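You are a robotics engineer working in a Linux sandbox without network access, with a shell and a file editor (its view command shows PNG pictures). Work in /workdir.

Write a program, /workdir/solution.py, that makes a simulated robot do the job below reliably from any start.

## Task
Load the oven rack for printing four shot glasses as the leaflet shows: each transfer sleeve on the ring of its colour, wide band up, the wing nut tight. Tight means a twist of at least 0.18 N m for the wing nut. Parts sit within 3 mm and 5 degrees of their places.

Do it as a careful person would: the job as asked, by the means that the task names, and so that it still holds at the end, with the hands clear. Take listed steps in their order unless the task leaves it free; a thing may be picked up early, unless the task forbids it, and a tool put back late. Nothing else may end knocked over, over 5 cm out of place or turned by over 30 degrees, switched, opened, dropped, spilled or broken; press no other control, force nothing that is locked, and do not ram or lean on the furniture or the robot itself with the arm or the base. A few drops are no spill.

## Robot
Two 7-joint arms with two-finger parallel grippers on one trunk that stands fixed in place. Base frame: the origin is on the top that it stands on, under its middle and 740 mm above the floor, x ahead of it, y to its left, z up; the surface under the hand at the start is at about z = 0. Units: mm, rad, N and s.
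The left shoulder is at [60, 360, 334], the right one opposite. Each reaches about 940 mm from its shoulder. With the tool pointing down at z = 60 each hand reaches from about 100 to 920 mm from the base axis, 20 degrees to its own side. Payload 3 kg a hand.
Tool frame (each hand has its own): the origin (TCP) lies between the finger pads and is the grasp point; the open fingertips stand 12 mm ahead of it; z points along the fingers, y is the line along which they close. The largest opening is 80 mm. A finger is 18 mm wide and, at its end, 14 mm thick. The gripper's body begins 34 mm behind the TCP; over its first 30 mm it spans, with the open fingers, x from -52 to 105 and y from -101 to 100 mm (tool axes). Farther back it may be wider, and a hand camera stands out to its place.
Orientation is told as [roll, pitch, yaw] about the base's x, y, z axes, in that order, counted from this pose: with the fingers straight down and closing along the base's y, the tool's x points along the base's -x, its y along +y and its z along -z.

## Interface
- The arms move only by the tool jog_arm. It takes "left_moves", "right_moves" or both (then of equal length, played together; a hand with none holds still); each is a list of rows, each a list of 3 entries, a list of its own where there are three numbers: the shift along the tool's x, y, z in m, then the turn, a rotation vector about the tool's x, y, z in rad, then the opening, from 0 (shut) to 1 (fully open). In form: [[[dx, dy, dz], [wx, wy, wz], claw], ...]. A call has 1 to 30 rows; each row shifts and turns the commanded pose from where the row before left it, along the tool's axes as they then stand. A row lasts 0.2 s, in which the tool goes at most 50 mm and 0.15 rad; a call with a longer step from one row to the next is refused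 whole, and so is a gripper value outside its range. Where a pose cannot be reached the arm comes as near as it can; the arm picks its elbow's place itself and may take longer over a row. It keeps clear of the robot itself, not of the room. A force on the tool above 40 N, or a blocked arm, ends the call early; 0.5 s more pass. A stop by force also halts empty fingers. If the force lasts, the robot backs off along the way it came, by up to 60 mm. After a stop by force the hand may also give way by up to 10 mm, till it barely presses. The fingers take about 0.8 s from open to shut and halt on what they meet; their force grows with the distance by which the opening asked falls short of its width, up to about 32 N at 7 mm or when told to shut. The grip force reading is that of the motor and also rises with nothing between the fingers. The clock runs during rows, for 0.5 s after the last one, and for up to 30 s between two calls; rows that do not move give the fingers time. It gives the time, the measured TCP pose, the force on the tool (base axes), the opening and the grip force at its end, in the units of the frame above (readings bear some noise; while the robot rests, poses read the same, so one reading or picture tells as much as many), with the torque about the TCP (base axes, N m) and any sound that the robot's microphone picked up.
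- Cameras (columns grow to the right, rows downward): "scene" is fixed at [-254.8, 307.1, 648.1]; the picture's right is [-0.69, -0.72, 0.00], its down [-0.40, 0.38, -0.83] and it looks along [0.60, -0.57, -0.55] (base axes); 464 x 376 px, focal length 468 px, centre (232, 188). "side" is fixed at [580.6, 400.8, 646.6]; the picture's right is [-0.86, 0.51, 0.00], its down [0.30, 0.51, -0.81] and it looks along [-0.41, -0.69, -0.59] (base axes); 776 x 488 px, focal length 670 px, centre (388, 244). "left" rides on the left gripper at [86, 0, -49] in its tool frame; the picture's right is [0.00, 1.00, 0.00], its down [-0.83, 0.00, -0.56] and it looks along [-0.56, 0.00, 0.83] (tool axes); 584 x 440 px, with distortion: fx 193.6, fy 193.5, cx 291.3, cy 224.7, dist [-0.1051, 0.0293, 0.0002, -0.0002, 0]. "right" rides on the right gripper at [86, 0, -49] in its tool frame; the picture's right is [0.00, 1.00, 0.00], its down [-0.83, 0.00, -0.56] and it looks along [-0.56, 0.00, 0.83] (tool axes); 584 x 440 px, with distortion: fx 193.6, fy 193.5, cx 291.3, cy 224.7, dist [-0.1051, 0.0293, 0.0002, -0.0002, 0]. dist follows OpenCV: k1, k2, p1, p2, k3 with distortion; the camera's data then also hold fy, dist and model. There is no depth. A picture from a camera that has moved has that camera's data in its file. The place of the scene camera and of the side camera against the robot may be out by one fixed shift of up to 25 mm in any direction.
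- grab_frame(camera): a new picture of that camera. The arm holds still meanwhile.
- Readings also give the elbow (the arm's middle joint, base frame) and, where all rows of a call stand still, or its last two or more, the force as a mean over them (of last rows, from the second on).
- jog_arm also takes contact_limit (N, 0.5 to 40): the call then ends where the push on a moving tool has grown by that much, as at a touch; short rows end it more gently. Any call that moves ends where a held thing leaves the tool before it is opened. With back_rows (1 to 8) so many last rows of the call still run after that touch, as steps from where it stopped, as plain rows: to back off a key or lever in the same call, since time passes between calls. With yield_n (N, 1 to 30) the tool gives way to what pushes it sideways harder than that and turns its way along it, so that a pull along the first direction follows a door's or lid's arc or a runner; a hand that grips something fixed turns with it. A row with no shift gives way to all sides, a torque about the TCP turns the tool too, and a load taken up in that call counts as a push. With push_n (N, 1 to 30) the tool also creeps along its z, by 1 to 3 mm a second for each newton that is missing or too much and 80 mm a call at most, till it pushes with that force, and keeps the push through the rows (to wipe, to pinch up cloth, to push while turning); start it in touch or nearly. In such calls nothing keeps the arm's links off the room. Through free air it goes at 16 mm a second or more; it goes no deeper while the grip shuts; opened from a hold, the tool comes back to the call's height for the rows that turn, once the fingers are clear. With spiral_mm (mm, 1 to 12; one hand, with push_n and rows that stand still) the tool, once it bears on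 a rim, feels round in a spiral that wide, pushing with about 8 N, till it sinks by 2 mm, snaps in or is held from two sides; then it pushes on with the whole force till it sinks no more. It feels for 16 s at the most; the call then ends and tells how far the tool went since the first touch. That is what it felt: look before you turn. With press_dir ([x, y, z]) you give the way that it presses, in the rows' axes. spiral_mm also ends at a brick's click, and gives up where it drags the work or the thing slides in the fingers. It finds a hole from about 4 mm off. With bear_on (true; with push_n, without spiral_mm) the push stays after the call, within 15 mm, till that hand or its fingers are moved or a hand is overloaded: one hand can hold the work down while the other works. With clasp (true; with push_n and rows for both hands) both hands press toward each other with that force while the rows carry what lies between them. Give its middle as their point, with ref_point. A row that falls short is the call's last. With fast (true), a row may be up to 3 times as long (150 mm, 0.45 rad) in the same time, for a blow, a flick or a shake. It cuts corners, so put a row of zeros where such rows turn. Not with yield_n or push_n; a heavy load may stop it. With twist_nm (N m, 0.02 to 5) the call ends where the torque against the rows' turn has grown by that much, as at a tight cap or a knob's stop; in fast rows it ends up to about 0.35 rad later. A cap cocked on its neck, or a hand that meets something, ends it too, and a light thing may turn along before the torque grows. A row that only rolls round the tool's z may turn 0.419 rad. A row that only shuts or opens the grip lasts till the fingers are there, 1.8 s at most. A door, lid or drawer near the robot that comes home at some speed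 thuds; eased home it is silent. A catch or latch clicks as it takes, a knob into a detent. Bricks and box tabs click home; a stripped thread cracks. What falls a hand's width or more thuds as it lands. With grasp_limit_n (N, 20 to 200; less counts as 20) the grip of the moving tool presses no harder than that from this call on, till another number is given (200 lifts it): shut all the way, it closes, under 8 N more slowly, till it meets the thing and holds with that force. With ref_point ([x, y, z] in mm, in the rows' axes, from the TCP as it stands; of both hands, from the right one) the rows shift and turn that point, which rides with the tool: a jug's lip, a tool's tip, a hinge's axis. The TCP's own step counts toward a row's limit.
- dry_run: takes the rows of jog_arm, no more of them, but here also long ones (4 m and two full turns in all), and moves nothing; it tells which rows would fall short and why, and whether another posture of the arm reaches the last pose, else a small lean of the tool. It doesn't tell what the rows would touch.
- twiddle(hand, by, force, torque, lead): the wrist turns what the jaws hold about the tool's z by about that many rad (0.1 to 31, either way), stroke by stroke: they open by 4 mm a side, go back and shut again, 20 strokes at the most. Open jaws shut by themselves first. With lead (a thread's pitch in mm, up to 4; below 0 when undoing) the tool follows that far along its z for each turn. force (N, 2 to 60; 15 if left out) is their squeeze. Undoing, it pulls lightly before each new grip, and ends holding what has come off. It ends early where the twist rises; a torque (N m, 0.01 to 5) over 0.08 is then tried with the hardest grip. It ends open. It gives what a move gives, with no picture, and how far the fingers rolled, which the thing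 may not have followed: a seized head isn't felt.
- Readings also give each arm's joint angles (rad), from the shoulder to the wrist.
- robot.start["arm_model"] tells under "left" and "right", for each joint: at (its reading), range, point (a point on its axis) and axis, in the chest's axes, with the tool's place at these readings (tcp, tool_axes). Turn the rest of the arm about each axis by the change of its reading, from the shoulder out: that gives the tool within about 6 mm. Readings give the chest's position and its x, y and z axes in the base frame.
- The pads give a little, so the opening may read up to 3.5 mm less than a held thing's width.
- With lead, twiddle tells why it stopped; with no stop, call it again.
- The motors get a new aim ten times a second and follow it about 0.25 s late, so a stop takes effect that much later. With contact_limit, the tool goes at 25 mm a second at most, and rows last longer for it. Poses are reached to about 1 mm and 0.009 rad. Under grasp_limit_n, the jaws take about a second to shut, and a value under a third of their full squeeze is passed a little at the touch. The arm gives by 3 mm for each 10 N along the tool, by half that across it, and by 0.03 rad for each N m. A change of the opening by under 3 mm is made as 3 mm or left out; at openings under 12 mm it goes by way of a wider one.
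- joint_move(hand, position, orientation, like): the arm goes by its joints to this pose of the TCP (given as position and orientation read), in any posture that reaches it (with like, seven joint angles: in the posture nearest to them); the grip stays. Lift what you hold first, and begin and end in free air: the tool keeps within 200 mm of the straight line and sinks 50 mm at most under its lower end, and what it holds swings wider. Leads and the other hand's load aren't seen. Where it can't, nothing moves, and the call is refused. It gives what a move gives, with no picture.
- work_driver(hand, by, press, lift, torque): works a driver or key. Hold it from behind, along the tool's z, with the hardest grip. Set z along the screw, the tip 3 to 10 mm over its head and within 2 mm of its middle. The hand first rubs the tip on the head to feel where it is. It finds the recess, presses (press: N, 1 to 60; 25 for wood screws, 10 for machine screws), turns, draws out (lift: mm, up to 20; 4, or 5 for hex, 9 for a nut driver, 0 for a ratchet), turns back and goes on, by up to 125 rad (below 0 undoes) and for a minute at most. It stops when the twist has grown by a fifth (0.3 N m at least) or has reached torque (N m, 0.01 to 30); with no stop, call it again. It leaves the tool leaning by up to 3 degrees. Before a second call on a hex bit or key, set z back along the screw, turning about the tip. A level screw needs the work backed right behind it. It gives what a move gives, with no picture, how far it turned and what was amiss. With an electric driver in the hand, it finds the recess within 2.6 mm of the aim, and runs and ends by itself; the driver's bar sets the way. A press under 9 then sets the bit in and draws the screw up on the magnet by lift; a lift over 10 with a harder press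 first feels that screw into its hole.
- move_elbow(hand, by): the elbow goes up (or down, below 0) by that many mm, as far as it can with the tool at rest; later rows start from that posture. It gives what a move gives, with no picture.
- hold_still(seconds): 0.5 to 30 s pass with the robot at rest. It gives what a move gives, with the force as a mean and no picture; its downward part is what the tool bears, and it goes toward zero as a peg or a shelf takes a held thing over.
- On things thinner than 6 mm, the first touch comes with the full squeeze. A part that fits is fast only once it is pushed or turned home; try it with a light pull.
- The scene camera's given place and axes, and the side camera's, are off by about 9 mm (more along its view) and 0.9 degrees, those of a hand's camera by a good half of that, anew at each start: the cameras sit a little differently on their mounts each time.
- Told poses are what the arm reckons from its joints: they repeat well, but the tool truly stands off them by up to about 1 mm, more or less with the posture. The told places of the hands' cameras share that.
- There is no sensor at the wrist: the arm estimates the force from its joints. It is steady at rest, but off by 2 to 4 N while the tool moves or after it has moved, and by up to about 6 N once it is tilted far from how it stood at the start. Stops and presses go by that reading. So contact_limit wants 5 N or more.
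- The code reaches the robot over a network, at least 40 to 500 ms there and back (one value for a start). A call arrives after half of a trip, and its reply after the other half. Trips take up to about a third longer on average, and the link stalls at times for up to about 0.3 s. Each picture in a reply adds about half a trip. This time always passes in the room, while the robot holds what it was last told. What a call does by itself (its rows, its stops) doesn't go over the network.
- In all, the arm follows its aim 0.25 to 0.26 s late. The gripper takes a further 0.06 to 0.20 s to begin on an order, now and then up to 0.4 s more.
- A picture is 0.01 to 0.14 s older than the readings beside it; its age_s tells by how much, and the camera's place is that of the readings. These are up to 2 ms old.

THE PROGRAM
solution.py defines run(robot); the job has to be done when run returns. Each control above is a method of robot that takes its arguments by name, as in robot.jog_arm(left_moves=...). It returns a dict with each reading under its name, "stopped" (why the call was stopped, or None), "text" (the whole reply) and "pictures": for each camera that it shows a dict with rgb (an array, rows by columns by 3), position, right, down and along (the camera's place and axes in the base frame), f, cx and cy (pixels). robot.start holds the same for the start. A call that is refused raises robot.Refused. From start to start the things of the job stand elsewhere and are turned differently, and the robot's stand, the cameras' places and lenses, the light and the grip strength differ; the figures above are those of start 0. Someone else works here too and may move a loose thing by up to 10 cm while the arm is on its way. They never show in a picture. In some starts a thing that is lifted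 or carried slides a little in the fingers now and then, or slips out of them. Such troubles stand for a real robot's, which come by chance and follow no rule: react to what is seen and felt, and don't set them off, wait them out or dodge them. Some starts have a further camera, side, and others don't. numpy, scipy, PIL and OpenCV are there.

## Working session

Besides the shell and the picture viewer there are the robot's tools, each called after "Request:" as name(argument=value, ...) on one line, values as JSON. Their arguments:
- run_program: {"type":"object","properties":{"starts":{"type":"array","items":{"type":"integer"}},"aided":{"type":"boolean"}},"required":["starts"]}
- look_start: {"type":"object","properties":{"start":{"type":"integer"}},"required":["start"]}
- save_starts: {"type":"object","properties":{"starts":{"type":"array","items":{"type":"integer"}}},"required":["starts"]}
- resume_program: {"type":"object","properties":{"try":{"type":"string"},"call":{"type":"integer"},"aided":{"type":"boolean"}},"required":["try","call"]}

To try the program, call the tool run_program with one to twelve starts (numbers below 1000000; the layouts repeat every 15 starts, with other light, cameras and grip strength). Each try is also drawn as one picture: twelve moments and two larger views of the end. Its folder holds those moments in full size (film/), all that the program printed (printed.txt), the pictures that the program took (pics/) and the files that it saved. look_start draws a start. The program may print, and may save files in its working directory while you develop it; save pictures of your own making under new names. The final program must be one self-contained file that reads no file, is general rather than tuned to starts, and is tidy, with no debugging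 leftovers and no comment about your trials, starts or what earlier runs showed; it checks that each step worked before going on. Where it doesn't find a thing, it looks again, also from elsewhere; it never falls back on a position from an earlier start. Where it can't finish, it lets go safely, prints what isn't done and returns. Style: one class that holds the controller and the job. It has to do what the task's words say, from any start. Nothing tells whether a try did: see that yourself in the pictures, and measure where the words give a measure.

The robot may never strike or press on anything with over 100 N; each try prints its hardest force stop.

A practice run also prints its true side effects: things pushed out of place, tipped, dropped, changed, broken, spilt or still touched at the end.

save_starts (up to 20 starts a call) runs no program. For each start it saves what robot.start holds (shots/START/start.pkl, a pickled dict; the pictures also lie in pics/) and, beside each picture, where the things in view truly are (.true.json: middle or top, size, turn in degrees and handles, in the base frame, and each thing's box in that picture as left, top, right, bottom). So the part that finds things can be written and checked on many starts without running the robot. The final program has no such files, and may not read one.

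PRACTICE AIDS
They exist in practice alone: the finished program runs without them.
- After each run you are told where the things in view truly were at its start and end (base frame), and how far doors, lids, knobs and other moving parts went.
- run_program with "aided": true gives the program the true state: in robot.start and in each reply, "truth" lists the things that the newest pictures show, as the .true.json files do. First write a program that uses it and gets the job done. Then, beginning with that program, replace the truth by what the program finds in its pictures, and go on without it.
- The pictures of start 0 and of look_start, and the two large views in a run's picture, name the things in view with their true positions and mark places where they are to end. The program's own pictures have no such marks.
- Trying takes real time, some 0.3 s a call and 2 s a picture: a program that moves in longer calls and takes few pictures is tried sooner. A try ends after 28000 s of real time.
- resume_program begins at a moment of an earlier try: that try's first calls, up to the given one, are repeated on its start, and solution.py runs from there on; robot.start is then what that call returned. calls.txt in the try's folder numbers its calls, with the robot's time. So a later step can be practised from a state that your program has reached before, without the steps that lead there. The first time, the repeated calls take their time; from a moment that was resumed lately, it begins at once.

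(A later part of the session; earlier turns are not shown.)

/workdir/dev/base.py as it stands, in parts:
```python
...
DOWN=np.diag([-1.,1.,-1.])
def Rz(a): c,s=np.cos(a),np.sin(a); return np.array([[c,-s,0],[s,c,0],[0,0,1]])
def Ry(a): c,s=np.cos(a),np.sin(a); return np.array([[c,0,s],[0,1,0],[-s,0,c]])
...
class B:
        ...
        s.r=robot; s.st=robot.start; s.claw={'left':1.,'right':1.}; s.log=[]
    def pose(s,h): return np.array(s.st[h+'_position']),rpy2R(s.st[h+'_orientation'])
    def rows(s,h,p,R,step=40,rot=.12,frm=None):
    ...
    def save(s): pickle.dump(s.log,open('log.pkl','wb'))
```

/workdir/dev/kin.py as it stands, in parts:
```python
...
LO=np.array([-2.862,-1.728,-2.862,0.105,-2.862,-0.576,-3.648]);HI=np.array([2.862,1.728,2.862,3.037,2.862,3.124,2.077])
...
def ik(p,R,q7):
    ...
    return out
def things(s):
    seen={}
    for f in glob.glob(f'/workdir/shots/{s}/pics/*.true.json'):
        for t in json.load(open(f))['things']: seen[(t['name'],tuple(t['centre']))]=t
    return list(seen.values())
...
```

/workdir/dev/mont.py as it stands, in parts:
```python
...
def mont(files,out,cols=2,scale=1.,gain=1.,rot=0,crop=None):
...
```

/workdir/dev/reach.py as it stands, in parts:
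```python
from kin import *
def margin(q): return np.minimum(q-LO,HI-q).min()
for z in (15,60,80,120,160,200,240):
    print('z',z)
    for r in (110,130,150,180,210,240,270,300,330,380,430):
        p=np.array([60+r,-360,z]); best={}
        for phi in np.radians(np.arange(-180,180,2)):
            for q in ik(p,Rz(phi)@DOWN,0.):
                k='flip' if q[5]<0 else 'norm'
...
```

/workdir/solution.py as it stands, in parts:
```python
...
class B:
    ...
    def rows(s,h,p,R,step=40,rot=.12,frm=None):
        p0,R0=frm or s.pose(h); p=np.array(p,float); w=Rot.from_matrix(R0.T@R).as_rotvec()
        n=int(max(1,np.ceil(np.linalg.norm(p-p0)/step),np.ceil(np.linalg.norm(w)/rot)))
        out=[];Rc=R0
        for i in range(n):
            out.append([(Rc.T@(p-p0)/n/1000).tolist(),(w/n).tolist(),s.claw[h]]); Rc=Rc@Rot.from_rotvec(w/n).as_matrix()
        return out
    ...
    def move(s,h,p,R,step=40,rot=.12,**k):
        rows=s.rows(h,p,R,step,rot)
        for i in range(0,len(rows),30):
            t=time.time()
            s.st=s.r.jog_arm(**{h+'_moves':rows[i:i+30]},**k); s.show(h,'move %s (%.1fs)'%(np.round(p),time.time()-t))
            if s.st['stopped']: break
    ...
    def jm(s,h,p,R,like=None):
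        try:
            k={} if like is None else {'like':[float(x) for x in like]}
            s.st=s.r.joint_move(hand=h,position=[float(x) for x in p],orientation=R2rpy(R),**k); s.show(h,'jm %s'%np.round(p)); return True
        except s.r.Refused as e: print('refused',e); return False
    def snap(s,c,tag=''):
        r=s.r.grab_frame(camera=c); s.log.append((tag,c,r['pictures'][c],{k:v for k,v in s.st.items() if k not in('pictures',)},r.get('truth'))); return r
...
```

View /workdir/tmp/a.png

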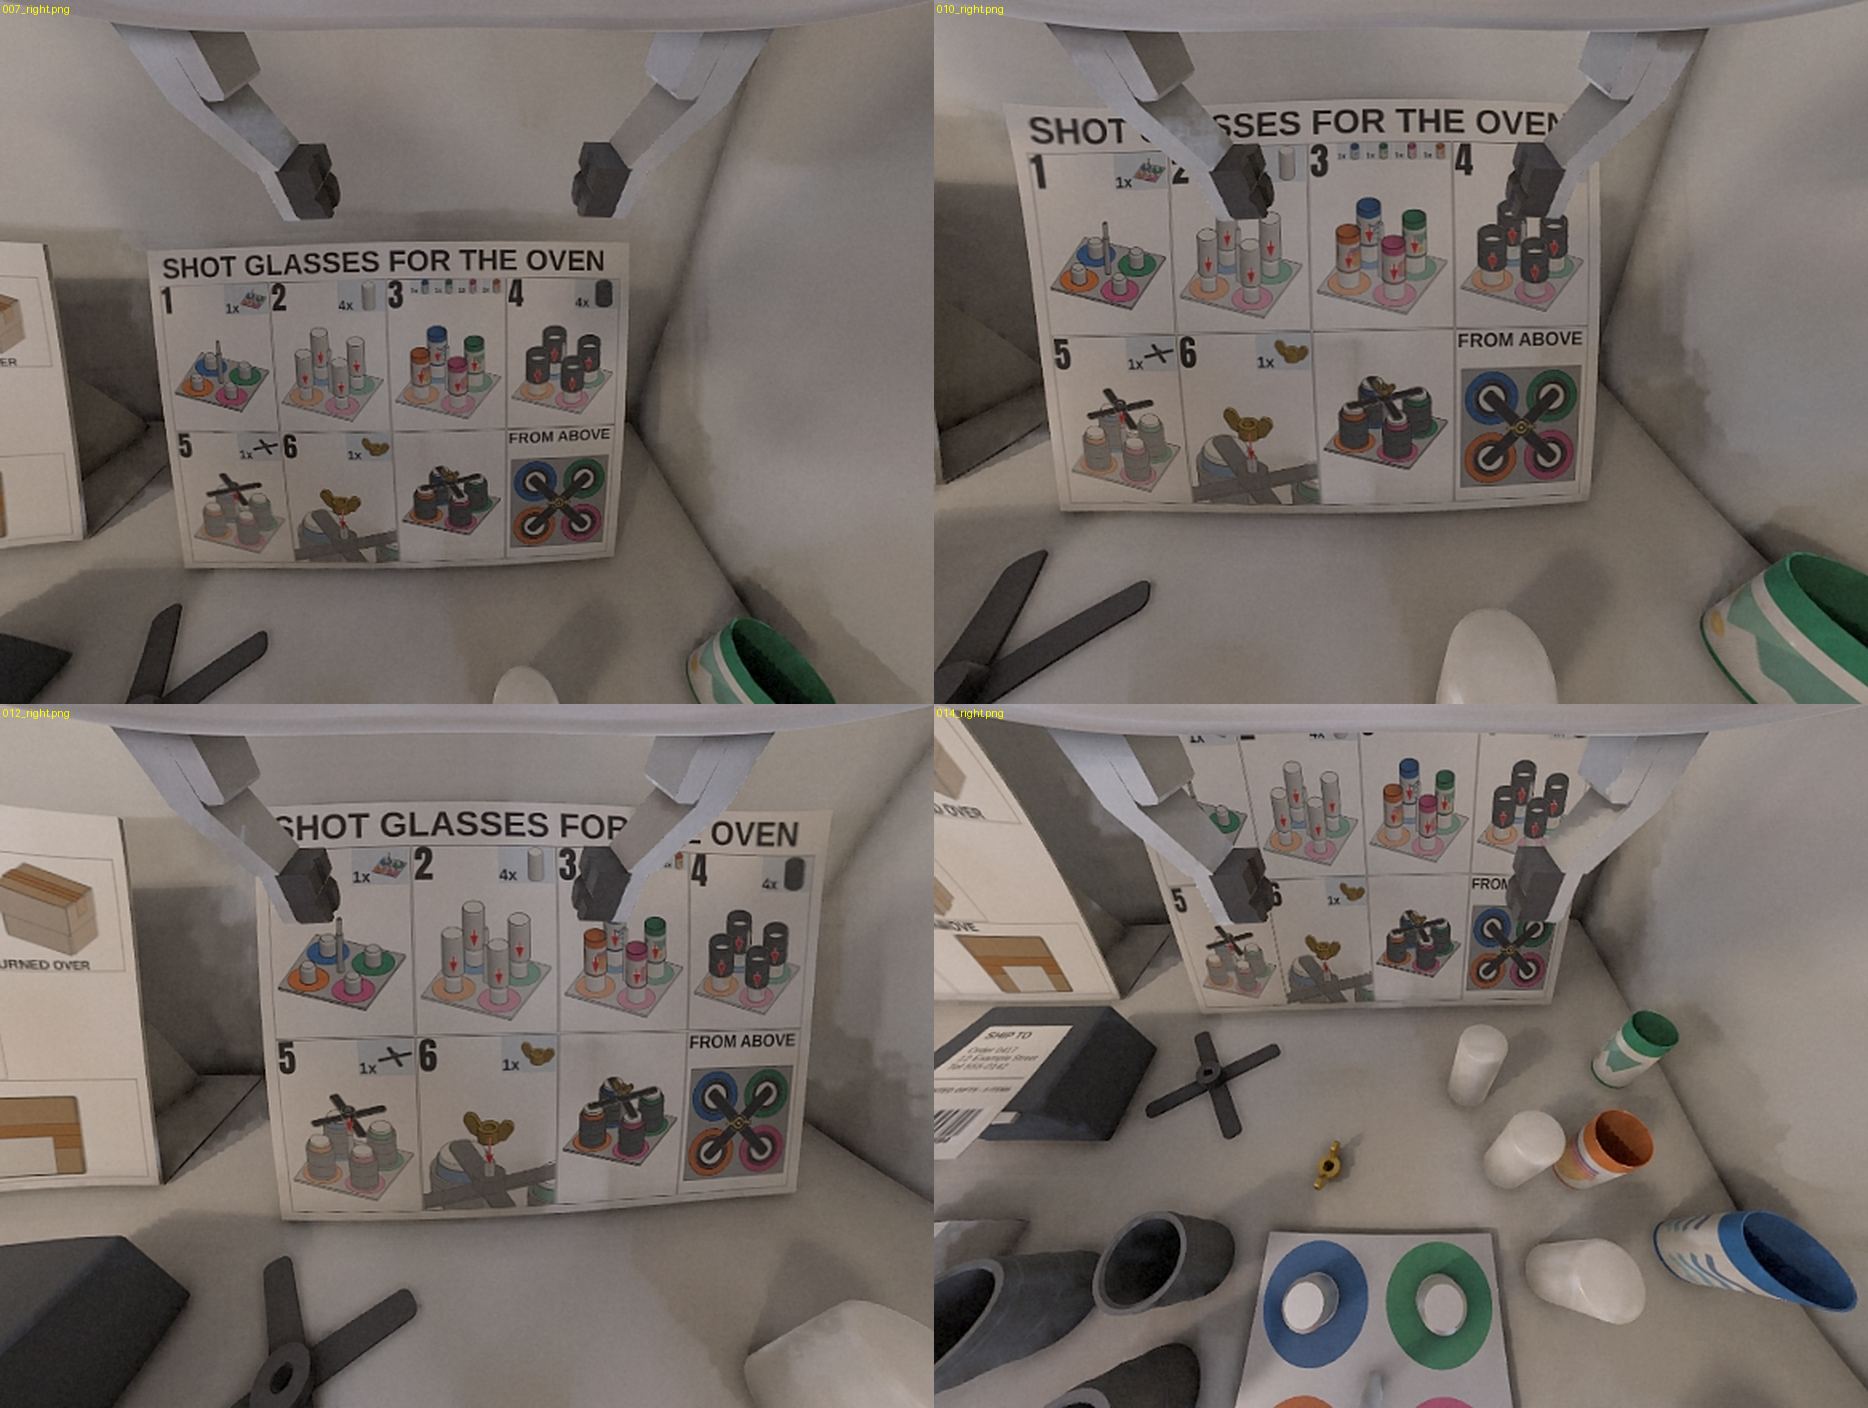

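View /workdir/tmp/b.png

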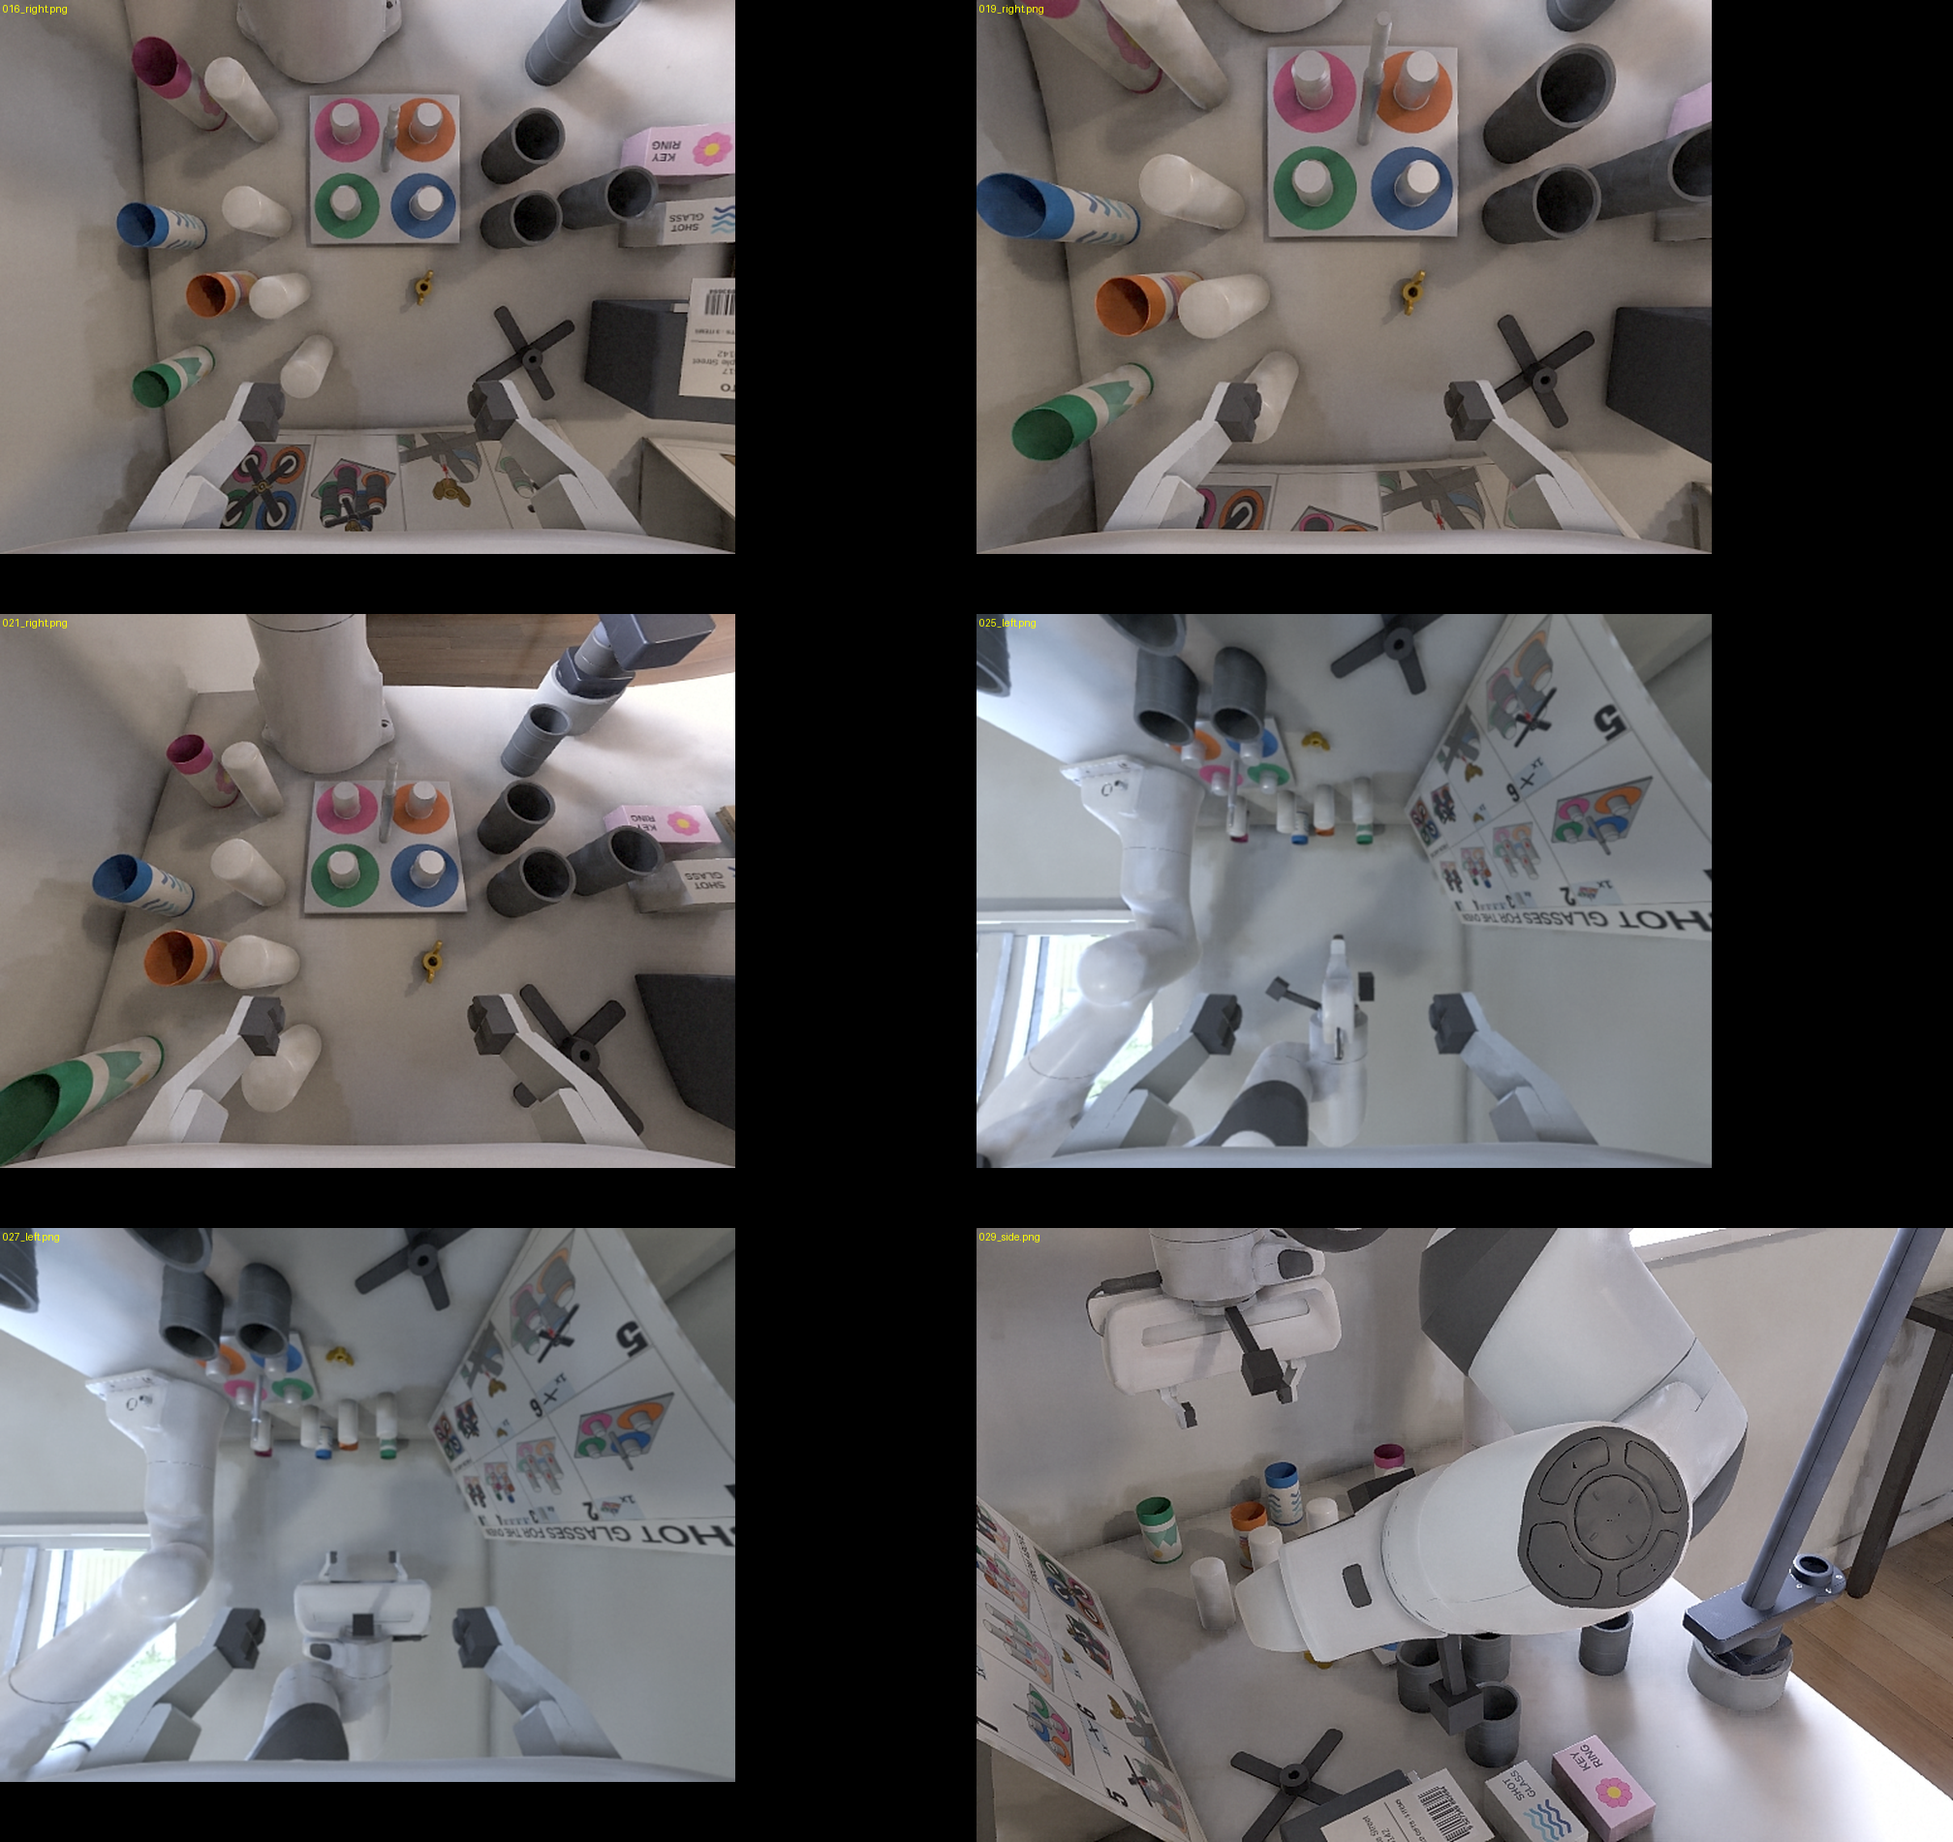

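```bash
cd /workdir/runs/003_start0/pics; python3 - <<'EOF'
from PIL import Image
import numpy as np
def g(im): return Image.fromarray((255*(np.asarray(im.convert('RGB'))/255.)**(1/1.4)).astype('uint8'))
a=g(Image.open('012_right.png')).rotate(180).crop((160,85,520,330)).resize((1440,980),Image.LANCZOS); a.save('/workdir/tmp/a.png')
b=g(Image.open('025_left.png')).crop((210,240,340,400)).resize((780,960),Image.LANCZOS)
c=g(Image.open('019_right.png')).crop((220,0,400,260)).resize((665,960),Image.LANCZOS)
m=Image.new('RGB',(1445,960)); m.paste(b,(0,0)); m.paste(c,(780,0)); m.save('/workdir/tmp/b.png')
EOF
```

```text
(no output)
```

View /workdir/tmp/a.png

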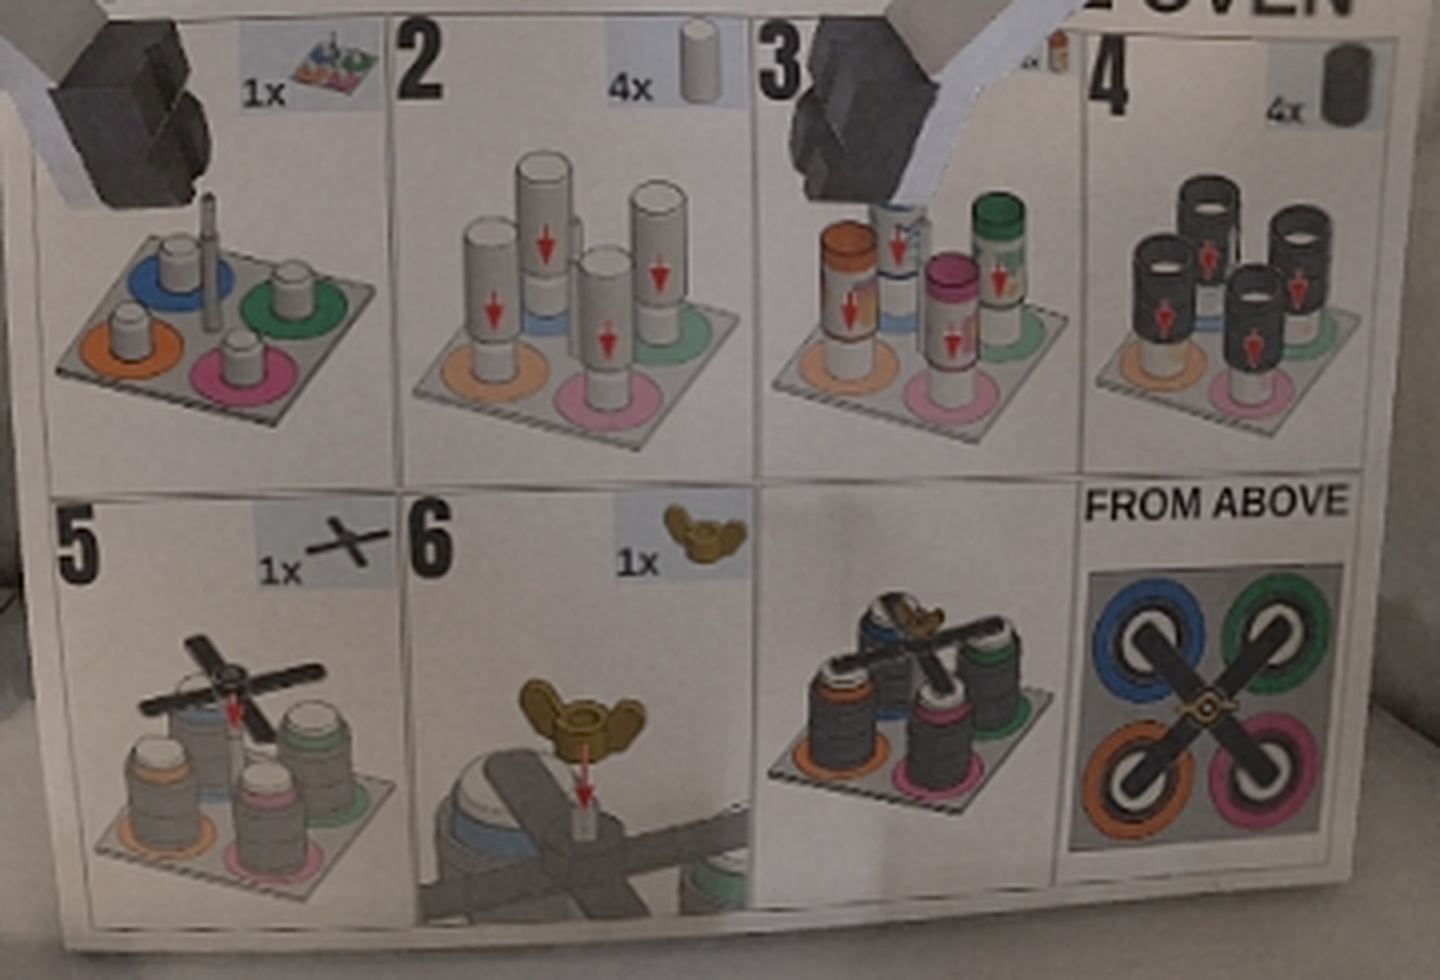

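View /workdir/tmp/b.png

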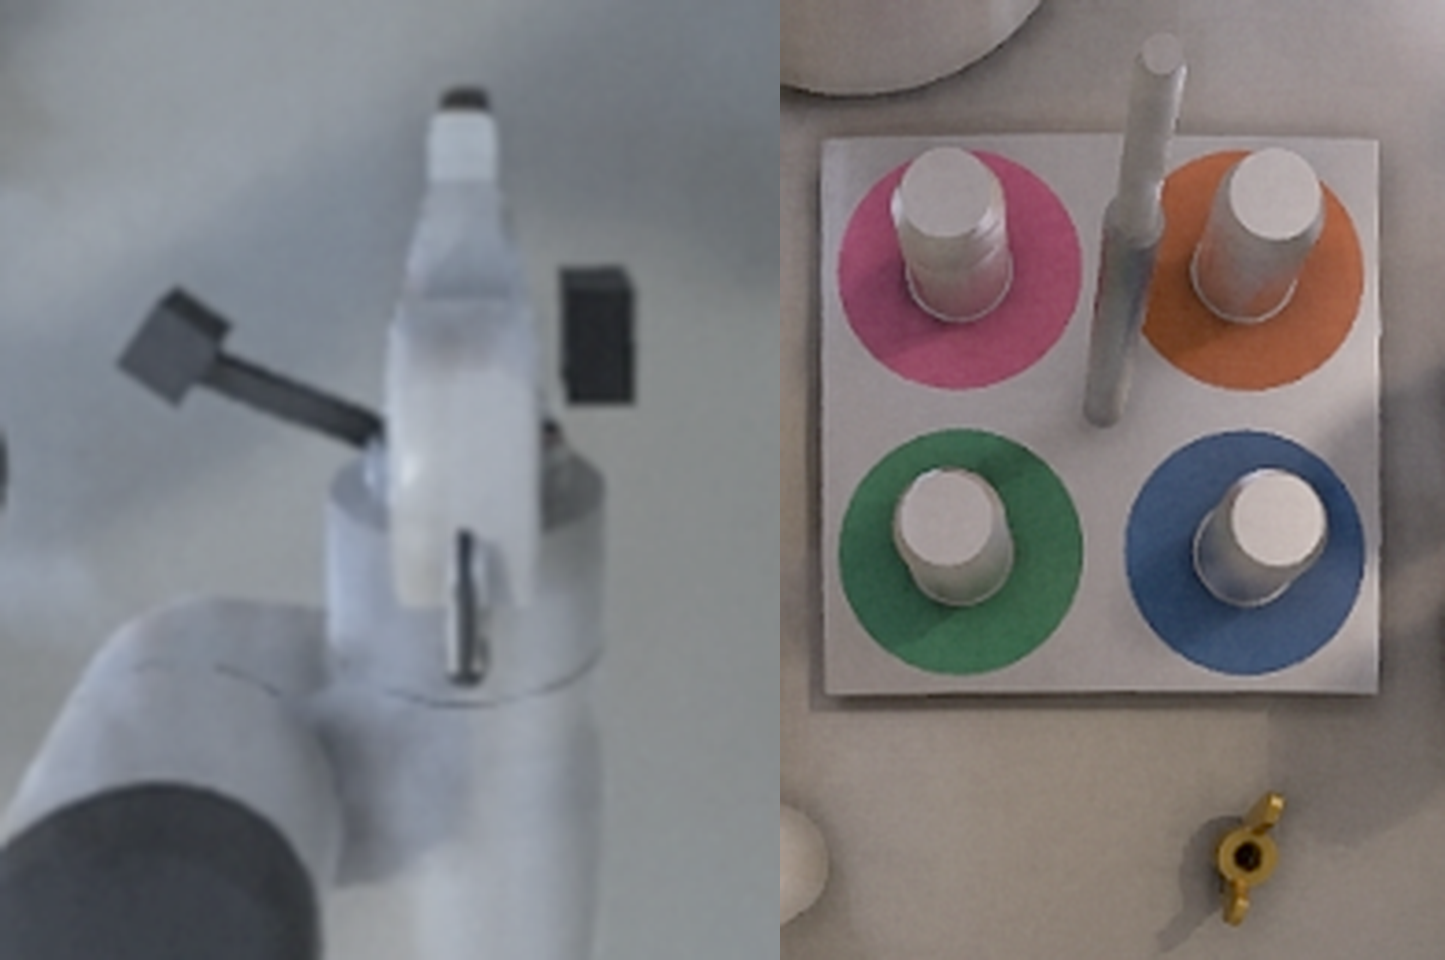

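```bash
cd /workdir/dev; cat > vis0.py <<'EOF'
import numpy as np, cv2, pickle
def project(c,P):
    P=np.asarray(P,float); d=P-c['position']; z=d@c['along']; zz=np.where(z>1,z,1)
    x=d@c['right']/zz; y=d@c['down']/zz
    if 'dist' in c:
        k1,k2,p1,p2,k3=c['dist']; r2=x*x+y*y; g=1+k1*r2+k2*r2*r2+k3*r2**3
        x,y=x*g+2*p1*x*y+p2*(r2+2*x*x), y*g+p1*(r2+2*y*y)+2*p2*x*y
    u=np.stack([c['f']*x+c['cx'],c.get('fy',c['f'])*y+c['cy']],-1); u[z<=1]=-1e4
    return u
def ortho(c,x0,x1,y0,y1,z,res=1.):
    xs=np.arange(x1,x0,-res); ys=np.arange(y1,y0,-res)
    X,Y=np.meshgrid(xs,ys,indexing='ij'); P=np.stack([X,Y,np.full_like(X,z,dtype=float)],-1)
    u=project(c,P).astype(np.float32)
    return cv2.remap(c['rgb'],u[...,0],u[...,1],cv2.INTER_LINEAR)
def grid(im,x0,x1,y0,y1,res,step=100):
    im=im.copy()
    for x in range(int(np.ceil(x0/step))*step,int(x1),step):
        r=int((x1-x)/res); cv2.line(im,(0,r),(im.shape[1],r),(255,255,0),1); cv2.putText(im,str(x),(0,r-2),0,.35,(255,255,0))
    for y in range(int(np.ceil(y0/step))*step,int(y1),step):
        r=int((y1-y)/res); cv2.line(im,(r,0),(r,im.shape[0]),(255,255,0),1); cv2.putText(im,str(y),(r+2,10),0,.35,(255,255,0))
    return im
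EOF
python3 - <<'EOF'
from vis0 import *
from mont import mont
ims=[]
for s in range(15):
    d=pickle.load(open(f'/workdir/shots/{s}/start.pkl','rb'))
    c=d['pictures']['right' if s!=11 else 'scene']
    b=(0,800,-800,100)
    ims.append(grid(ortho(c,*b,0,1.8),*b,1.8))
mont(ims,'/workdir/tmp/a.png',4,1,1.4)
EOF
```

```text
(no output)
```

View /workdir/tmp/a.png

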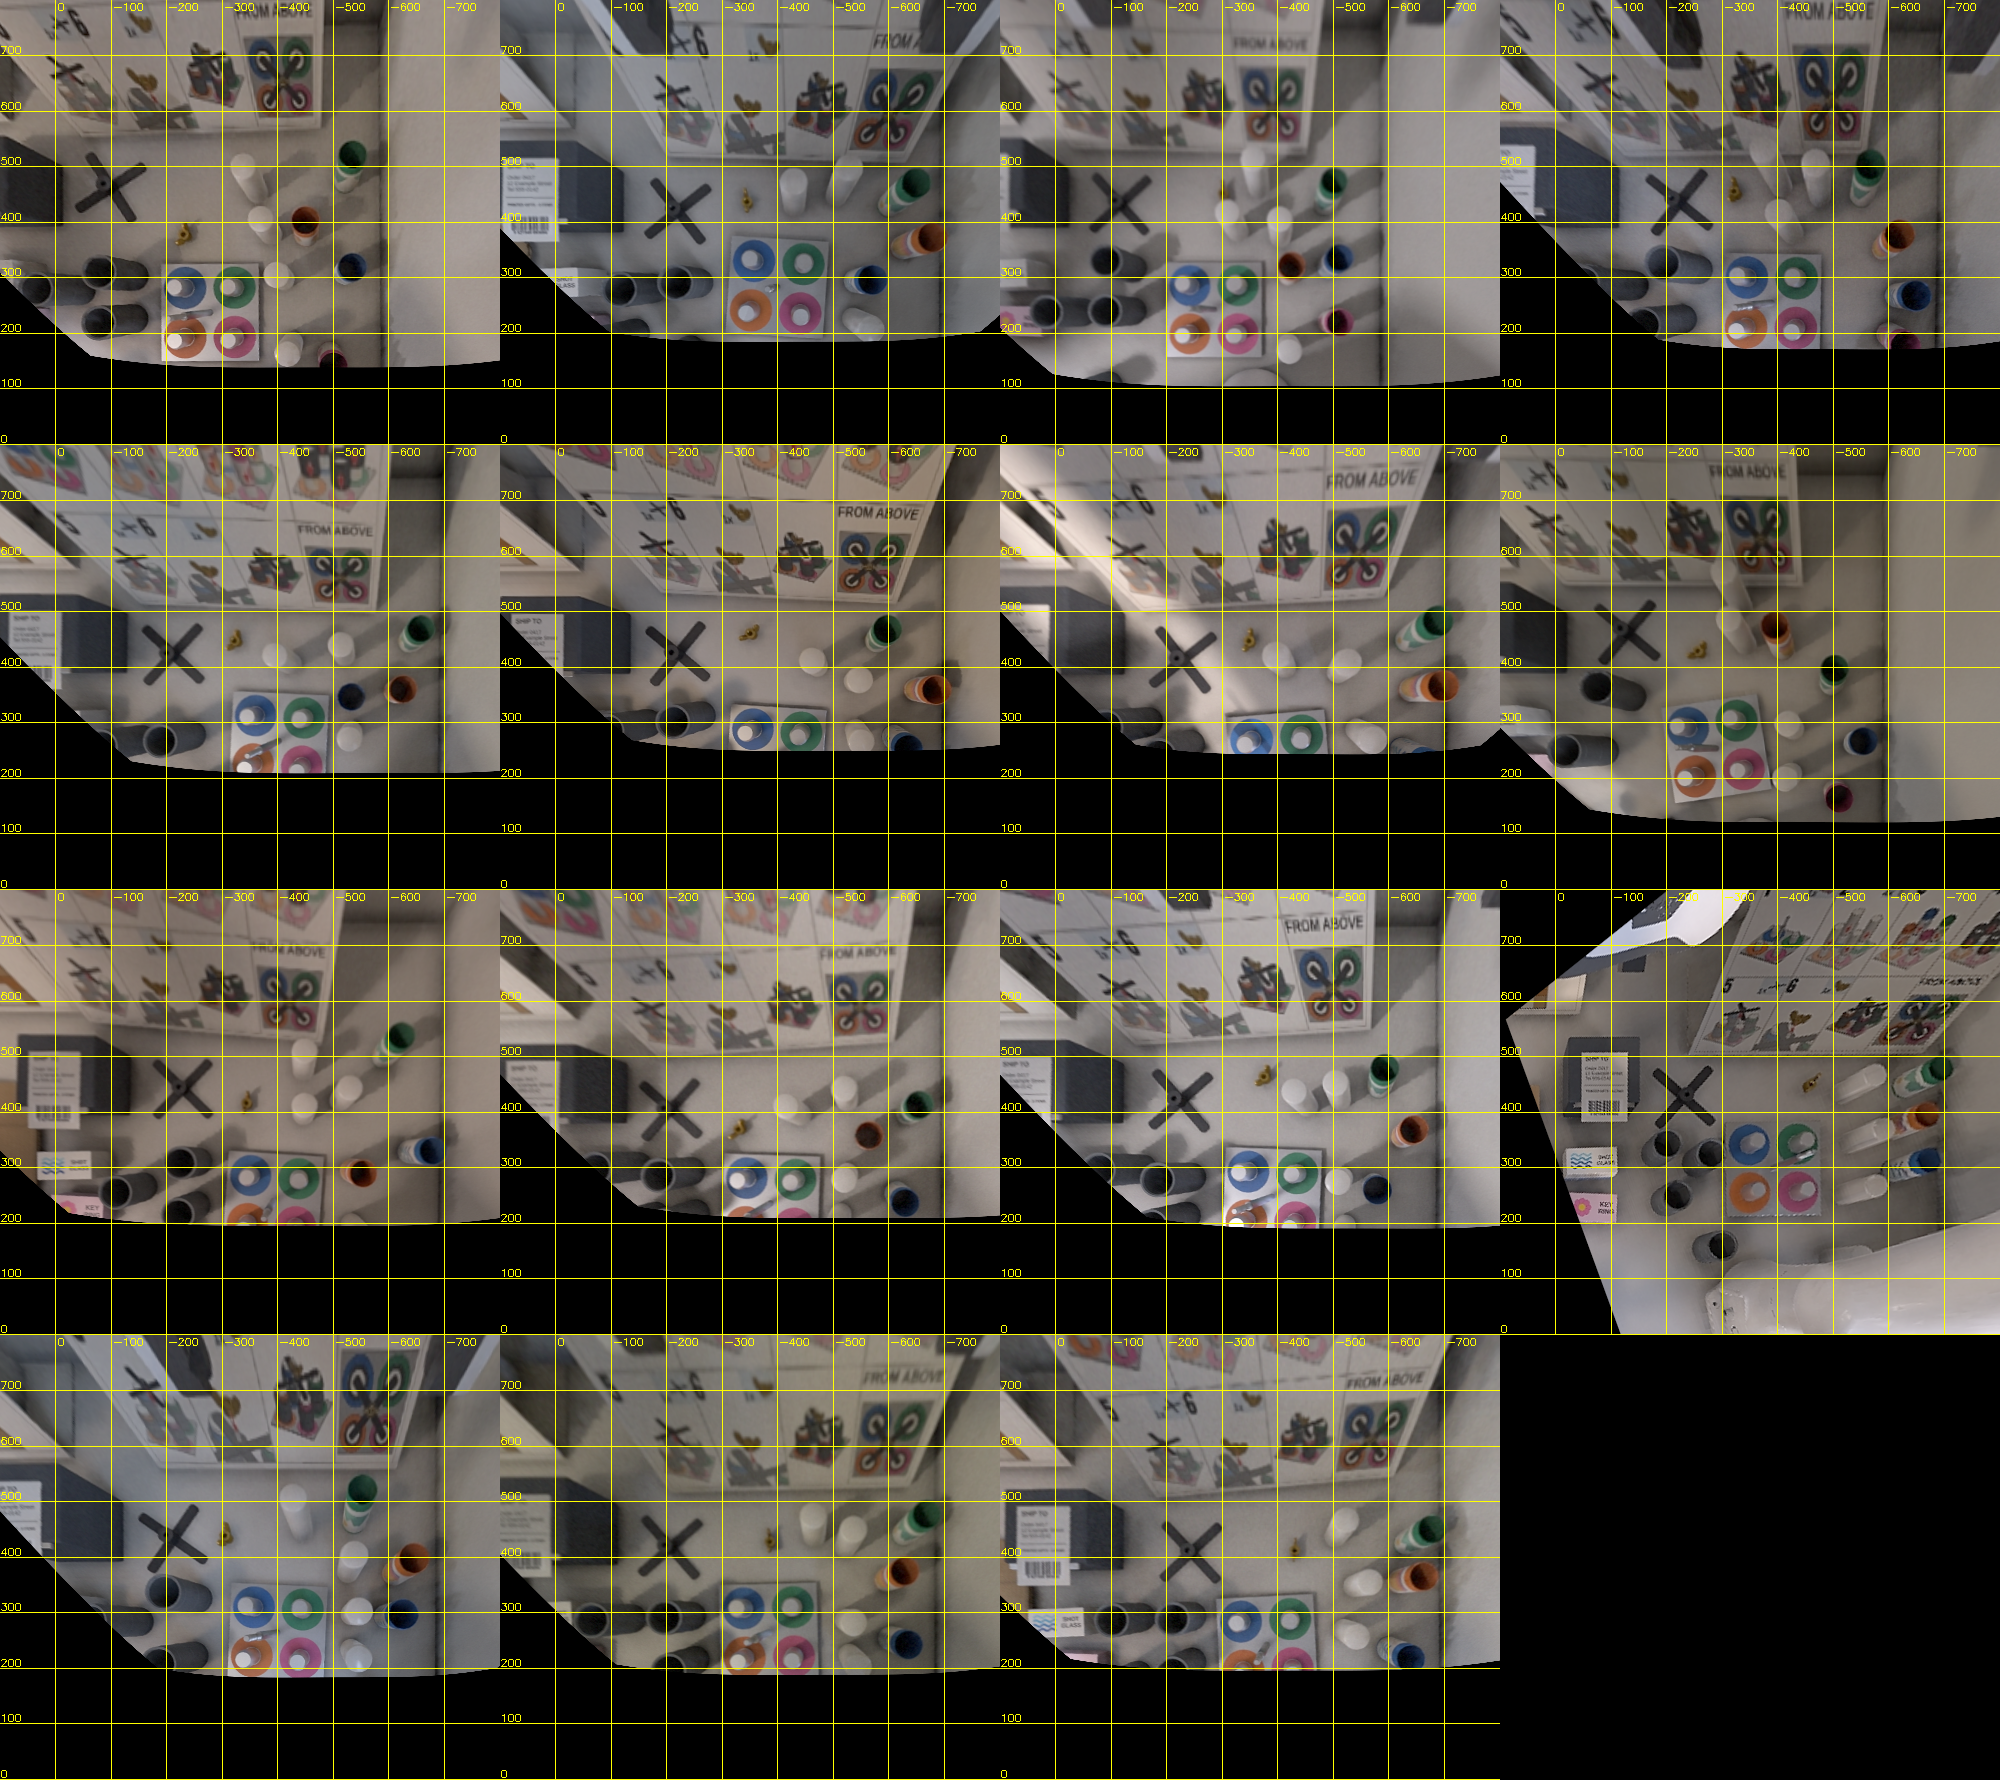

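```bash
cd /workdir; python3 - <<'EOF'
src=open('dev/kin.py').read()
k=src[src.index("LO=np"):src.index("def things")]
open('dev/base2.py','w').write(open('dev/base.py').read()+k+'''
def margin(q): return np.minimum(q-LO,HI-q).min()
def best(p,R,cond=lambda q:True,near=None):
    c=[q for q7 in np.arange(LO[6],HI[6],.02) for q in ik(np.array(p,float),R,q7) if cond(q)]
    if not c: return None
    return max(c,key=lambda q:min(margin(q),.3)-(0 if near is None else .02*np.linalg.norm(q-near)))
''')
EOF
cd dev; python3 - <<'EOF'
from base2 import *
q0=np.array([-0.293, -0.405, 0.042, 2.705, 0.023, 0.84, -0.269])
for t in (0,.2,.4,.6,.8):
  for z in (200,250,300):
    p=[400,-380,z]
    print(t,z,best(p,Ry(-t)@DOWN,lambda q:abs(q[4])<.3,q0), best(p,Ry(-t)@DOWN,lambda q:q[4]>2.4,q0))
print(best([260,-380,150],Rz(np.pi)@DOWN,lambda q:q[4]>2.4,q0))
print(best([260,-380,150],DOWN,lambda q:q[4]>2.4,q0))
EOF
```

```text
0 200 [-0.446 -0.445  0.443  2.875  0.292  0.695 -0.268] None
0 250 [-0.427 -0.574  0.395  2.819  0.275  0.879 -0.268] None
0 300 [-0.462 -0.67   0.394  2.74   0.278  1.051 -0.288] None
0.2 200 [-0.228 -0.495  0.236  3.01   0.275  0.429 -0.248] [ 1.286 -0.165 -1.241  2.473  2.822 -0.543 -2.848]
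0.2 250 [-0.282 -0.662  0.274  2.957  0.295  0.647 -0.268] None
0.2 300 [-0.311 -0.771  0.268  2.879  0.279  0.832 -0.268] None
0.4 200 None [ 0.703 -0.242 -0.601  2.639  2.615 -0.344 -2.588]
0.4 250 None [ 0.543 -0.322 -0.473  2.565  2.776 -0.489 -2.788]
0.4 300 [-0.208 -0.867  0.193  3.016  0.299  0.6   -0.268] None
0.6 200 None [ 0.048 -0.318  0.063  2.787  2.607 -0.088 -2.508]
0.6 250 None [ 0.329 -0.442 -0.196  2.734  2.567 -0.286 -2.508]
0.6 300 None [ 0.357 -0.519 -0.252  2.634  2.713 -0.444 -2.708]
0.8 200 None [-0.297 -0.445  0.402  2.914  2.732  0.173 -2.568]
0.8 250 None [-0.018 -0.55   0.114  2.86   2.686 -0.035 -2.588]
0.8 300 None [ 0.167 -0.642 -0.039  2.788  2.615 -0.228 -2.548]
[ 0.869 -0.235 -0.826  2.82   2.784 -0.51   0.372]
[ 0.87  -0.235 -0.827  2.82   2.783 -0.51  -2.768]
```

```bash
cd /workdir; cat dev/base2.py > solution.py; cat >> solution.py <<'EOF'
def run(robot):
    b=B(robot)
    b.move('left',[500,150,380],DOWN)
    def go(p,R,cond):
        q=best(p,R,cond,np.array(b.st['right_joint angles'])); print('want',q); return b.jm('right',p,R,q)
    def dry(p,R):
        print('dry',p,robot.dry_run(right_moves=b.rows('right',p,R,10))['text'])
    fl=lambda q:q[4]>2.4
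    go([430,-380,320],Ry(-.4)@DOWN,lambda q:abs(q[4])<.3)
    go([400,-380,300],Ry(-.7)@DOWN,fl); b.snap('scene')
    go([320,-380,200],Rz(np.pi)@Ry(.25)@DOWN,fl); b.snap('scene')
    R=Rz(np.pi)@DOWN
    go([270,-380,150],R,fl); b.snap('scene'); b.snap('right'); b.snap('side')
    for p in ([270,-380,200],[150,-360,150],[190,-358,150],[198,-444,150],[130,-490,150],[450,-380,150],[198,-444,70],[190,-358,70]):
        dry(p,R)
    b.move('right',[280,-440,150],R)
    b.move('right',[280,-440,150],R)
    b.move('right',[198,-444,150],R); b.snap('scene'); b.snap('right')
    b.move('right',[198,-444,75],R,10); b.snap('right')
    b.move('right',[198,-444,150],R,10)
    b.move('right',[190,-358,150],R,10); b.snap('right')
    b.move('right',[195,-358,90],R,10); b.snap('right'); b.snap('scene')
    b.move('right',[195,-358,150],R,10)
    b.move('right',[280,-358,150],R,10)
    b.save()
EOF
```

```text
(no output)
```

Request:
run_program(starts=[6], aided=true)

```text
start 6: the program ran to its end; ended at 29 s after 33 calls; force stops 0; side effects: none; picture: runs/004_start6/film.png
truly, at the start (base frame, mm): oven rack middle [237.0, -397.0, 59.0], turned -85.0 degrees; white shot glass middle [224.0, -534.0, 40.0], turned -97.0 degrees; sunrise transfer sleeve middle [365.0, -624.0, 37.0], turned -108.0 degrees; silicone wrap middle [176.0, -252.0, 32.0], turned -97.0 degrees; white shot glass middle [294.0, -531.0, 40.0], turned -83.0 degrees; silicone wrap middle [234.0, -159.0, 32.0], turned -95.0 degrees; white shot glass middle [403.0, -406.0, 40.0], turned -85.0 degrees; mountain transfer sleeve middle [450.0, -617.0, 37.0], turned -38.0 degrees; silicone wrap middle [266.0, -240.0, 32.0], turned -107.0 degrees; white shot glass middle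 [394.0, -498.0, 40.0], turned -88.0 degrees; wave transfer sleeve middle [260.0, -609.0, 37.0], turned -50.0 degrees; silicone wrap middle [305.0, -165.0, 32.0], turned -90.0 degrees; hold-down cross middle [414.0, -226.0, 8.0], turned -96.0 degrees; wing nut middle [445.0, -345.0, 11.0], turned -17.0 degrees; leaflet middle [595.0, -361.0, 139.0], turned -87.0 degrees; shipping label middle [412.0, -65.0, 75.0], turned -90.0 degrees
truly, at the end (base frame, mm): oven rack middle [237.0, -397.0, 59.0], turned -85.0 degrees; white shot glass middle [224.0, -534.0, 40.0], turned -97.0 degrees; sunrise transfer sleeve middle [365.0, -624.0, 37.0], turned -108.0 degrees; silicone wrap middle [176.0, -252.0, 32.0], turned -97.0 degrees; white shot glass middle [294.0, -531.0, 40.0], turned -83.0 degrees; flower transfer sleeve middle [156.0, -561.0, 37.0], turned -49.0 degrees; silicone wrap middle [234.0, -159.0, 32.0], turned -95.0 degrees; white shot glass middle [403.0, -406.0, 40.0], turned -85.0 degrees; mountain transfer sleeve middle [450.0, -617.0, 37.0], turned -38.0 degrees; silicone wrap middle [266.0, -240.0, 32.0], turned -107.0 degrees; white shot glass middle [394.0, -498.0, 40.0], turned -88.0 degrees; wave transfer sleeve middle [260.0, -609.0, 37.0], turned -50.0 degrees; silicone wrap middle [305.0, -165.0, 32.0], turned -90.0 degrees; hold-down cross middle [414.0, -226.0, 8.0], turned -96.0 degrees; wing nut middle [445.0, -345.0, 11.0], turned -17.0 degrees; leaflet middle [595.0, -361.0, 139.0], turned -87.0 degrees
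[0.524, 0.0, 0.0] rad about the base axes)
dry [450, -380, 150] right hand would fall short: row 12, 15, 17 (row 12: joint 5, 6 at its end (1 is at the shoulder); short by 9.0 mm and 0.017 rad; another posture of the arm reaches the last pose)
dry [198, -444, 70] right hand would fall short: row 6, 7, 8, 9, 10, 11, 12, 13 (row 6: the arm would meet the robot's body; short by 8.0 mm and 0.0 rad; another posture of the arm reaches the last pose)
dry [190, -358, 70] right hand would fall short: row 6, 7, 8, 9, 10, 11, 12 (row 6: the arm would meet the robot's body; short by 8.0 mm and 0.0 rad; no clear posture reaches the last pose from here)
move [ 280 -440  150] (0.3s) t 16.1 right [279.4, -440.3, 150.3] [-0.002, -0.003, 3.141] q [1.059, -0.255, -1.244, 2.728, 2.67, -0.552, 0.236] F [0.3, 0.5, -1.3] T [0.09, 0.13, -0.09] w 80.0 0.1 stop None []
move [ 280 -440  150] (0.2s) t 16.9 right [280.4, -440.0, 150.0] [0.002, -0.004, 3.14] q [1.065, -0.248, -1.248, 2.724, 2.674, -0.55, 0.237] F [0.4, 0.0, 0.2] T [0.09, 0.09, -0.08] w 80.0 0.1 stop None []
move [ 198 -444  150] (0.3s) t 18.0 right [228.9, -442.2, 149.3] [0.007, 0.005, 3.14] q [0.717, -0.386, -0.922, 2.904, 2.527, -0.559, 0.372] F [2.7, -1.1, -0.5] T [0.3, 0.09, -0.09] w 80.0 0.1 stop None []
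move [ 198 -444   75] (0.6s) t 20.5 right [214.7, -443.6, 115.5] [0.001, -0.003, -3.14] q [0.546, -0.155, -0.89, 2.897, 2.791, -0.365, -0.01] F [2.5, -0.5, 2.7] T [0.12, 0.22, -0.02] w 80.0 0.0 stop None []
move [ 198 -444  150] (0.5s) t 22.1 right [197.7, -444.3, 150.6] [0.002, 0.002, -3.142] q [0.234, -0.344, -0.595, 2.95, 2.745, -0.513, 0.017] F [2.4, 0.0, -0.2] T [0.29, 0.37, -0.17] w 80.0 0.0 stop None []
move [ 190 -358  150] (0.6s) t 23.9 right [192.9, -397.2, 150.0] [0.0, 0.0, -3.142] q [0.286, -0.377, -0.393, 3.009, 2.843, -0.501, 0.183] F [1.5, -2.0, 0.6] T [0.19, -0.11, -0.22] w 80.0 0.0 stop None []
move [ 195 -358   90] (0.3s) t 24.8 right [193.9, -396.7, 149.1] [0.0, 0.002, -3.142] q [0.29, -0.368, -0.393, 3.007, 2.845, -0.496, 0.183] F [0.5, -2.2, 0.1] T [0.15, -0.1, -0.25] w 80.0 0.0 stop None []
move [ 195 -358  150] (0.3s) t 26.0 right [193.8, -396.8, 149.1] [0.0, 0.0, -3.142] q [0.29, -0.37, -0.393, 3.007, 2.845, -0.496, 0.183] F [0.6, -2.2, 0.0] T [0.15, -0.09, -0.25] w 80.0 0.1 stop None []
move [ 280 -358  150] (0.8s) t 28.6 right [278.5, -357.3, 150.1] [0.002, 0.0, -3.142] q [0.995, -0.162, -0.883, 2.754, 2.878, -0.506, 0.349] F [0.8, -1.4, 0.3] T [0.1, -0.12, -0.04] w 80.0 0.1 stop None []
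```

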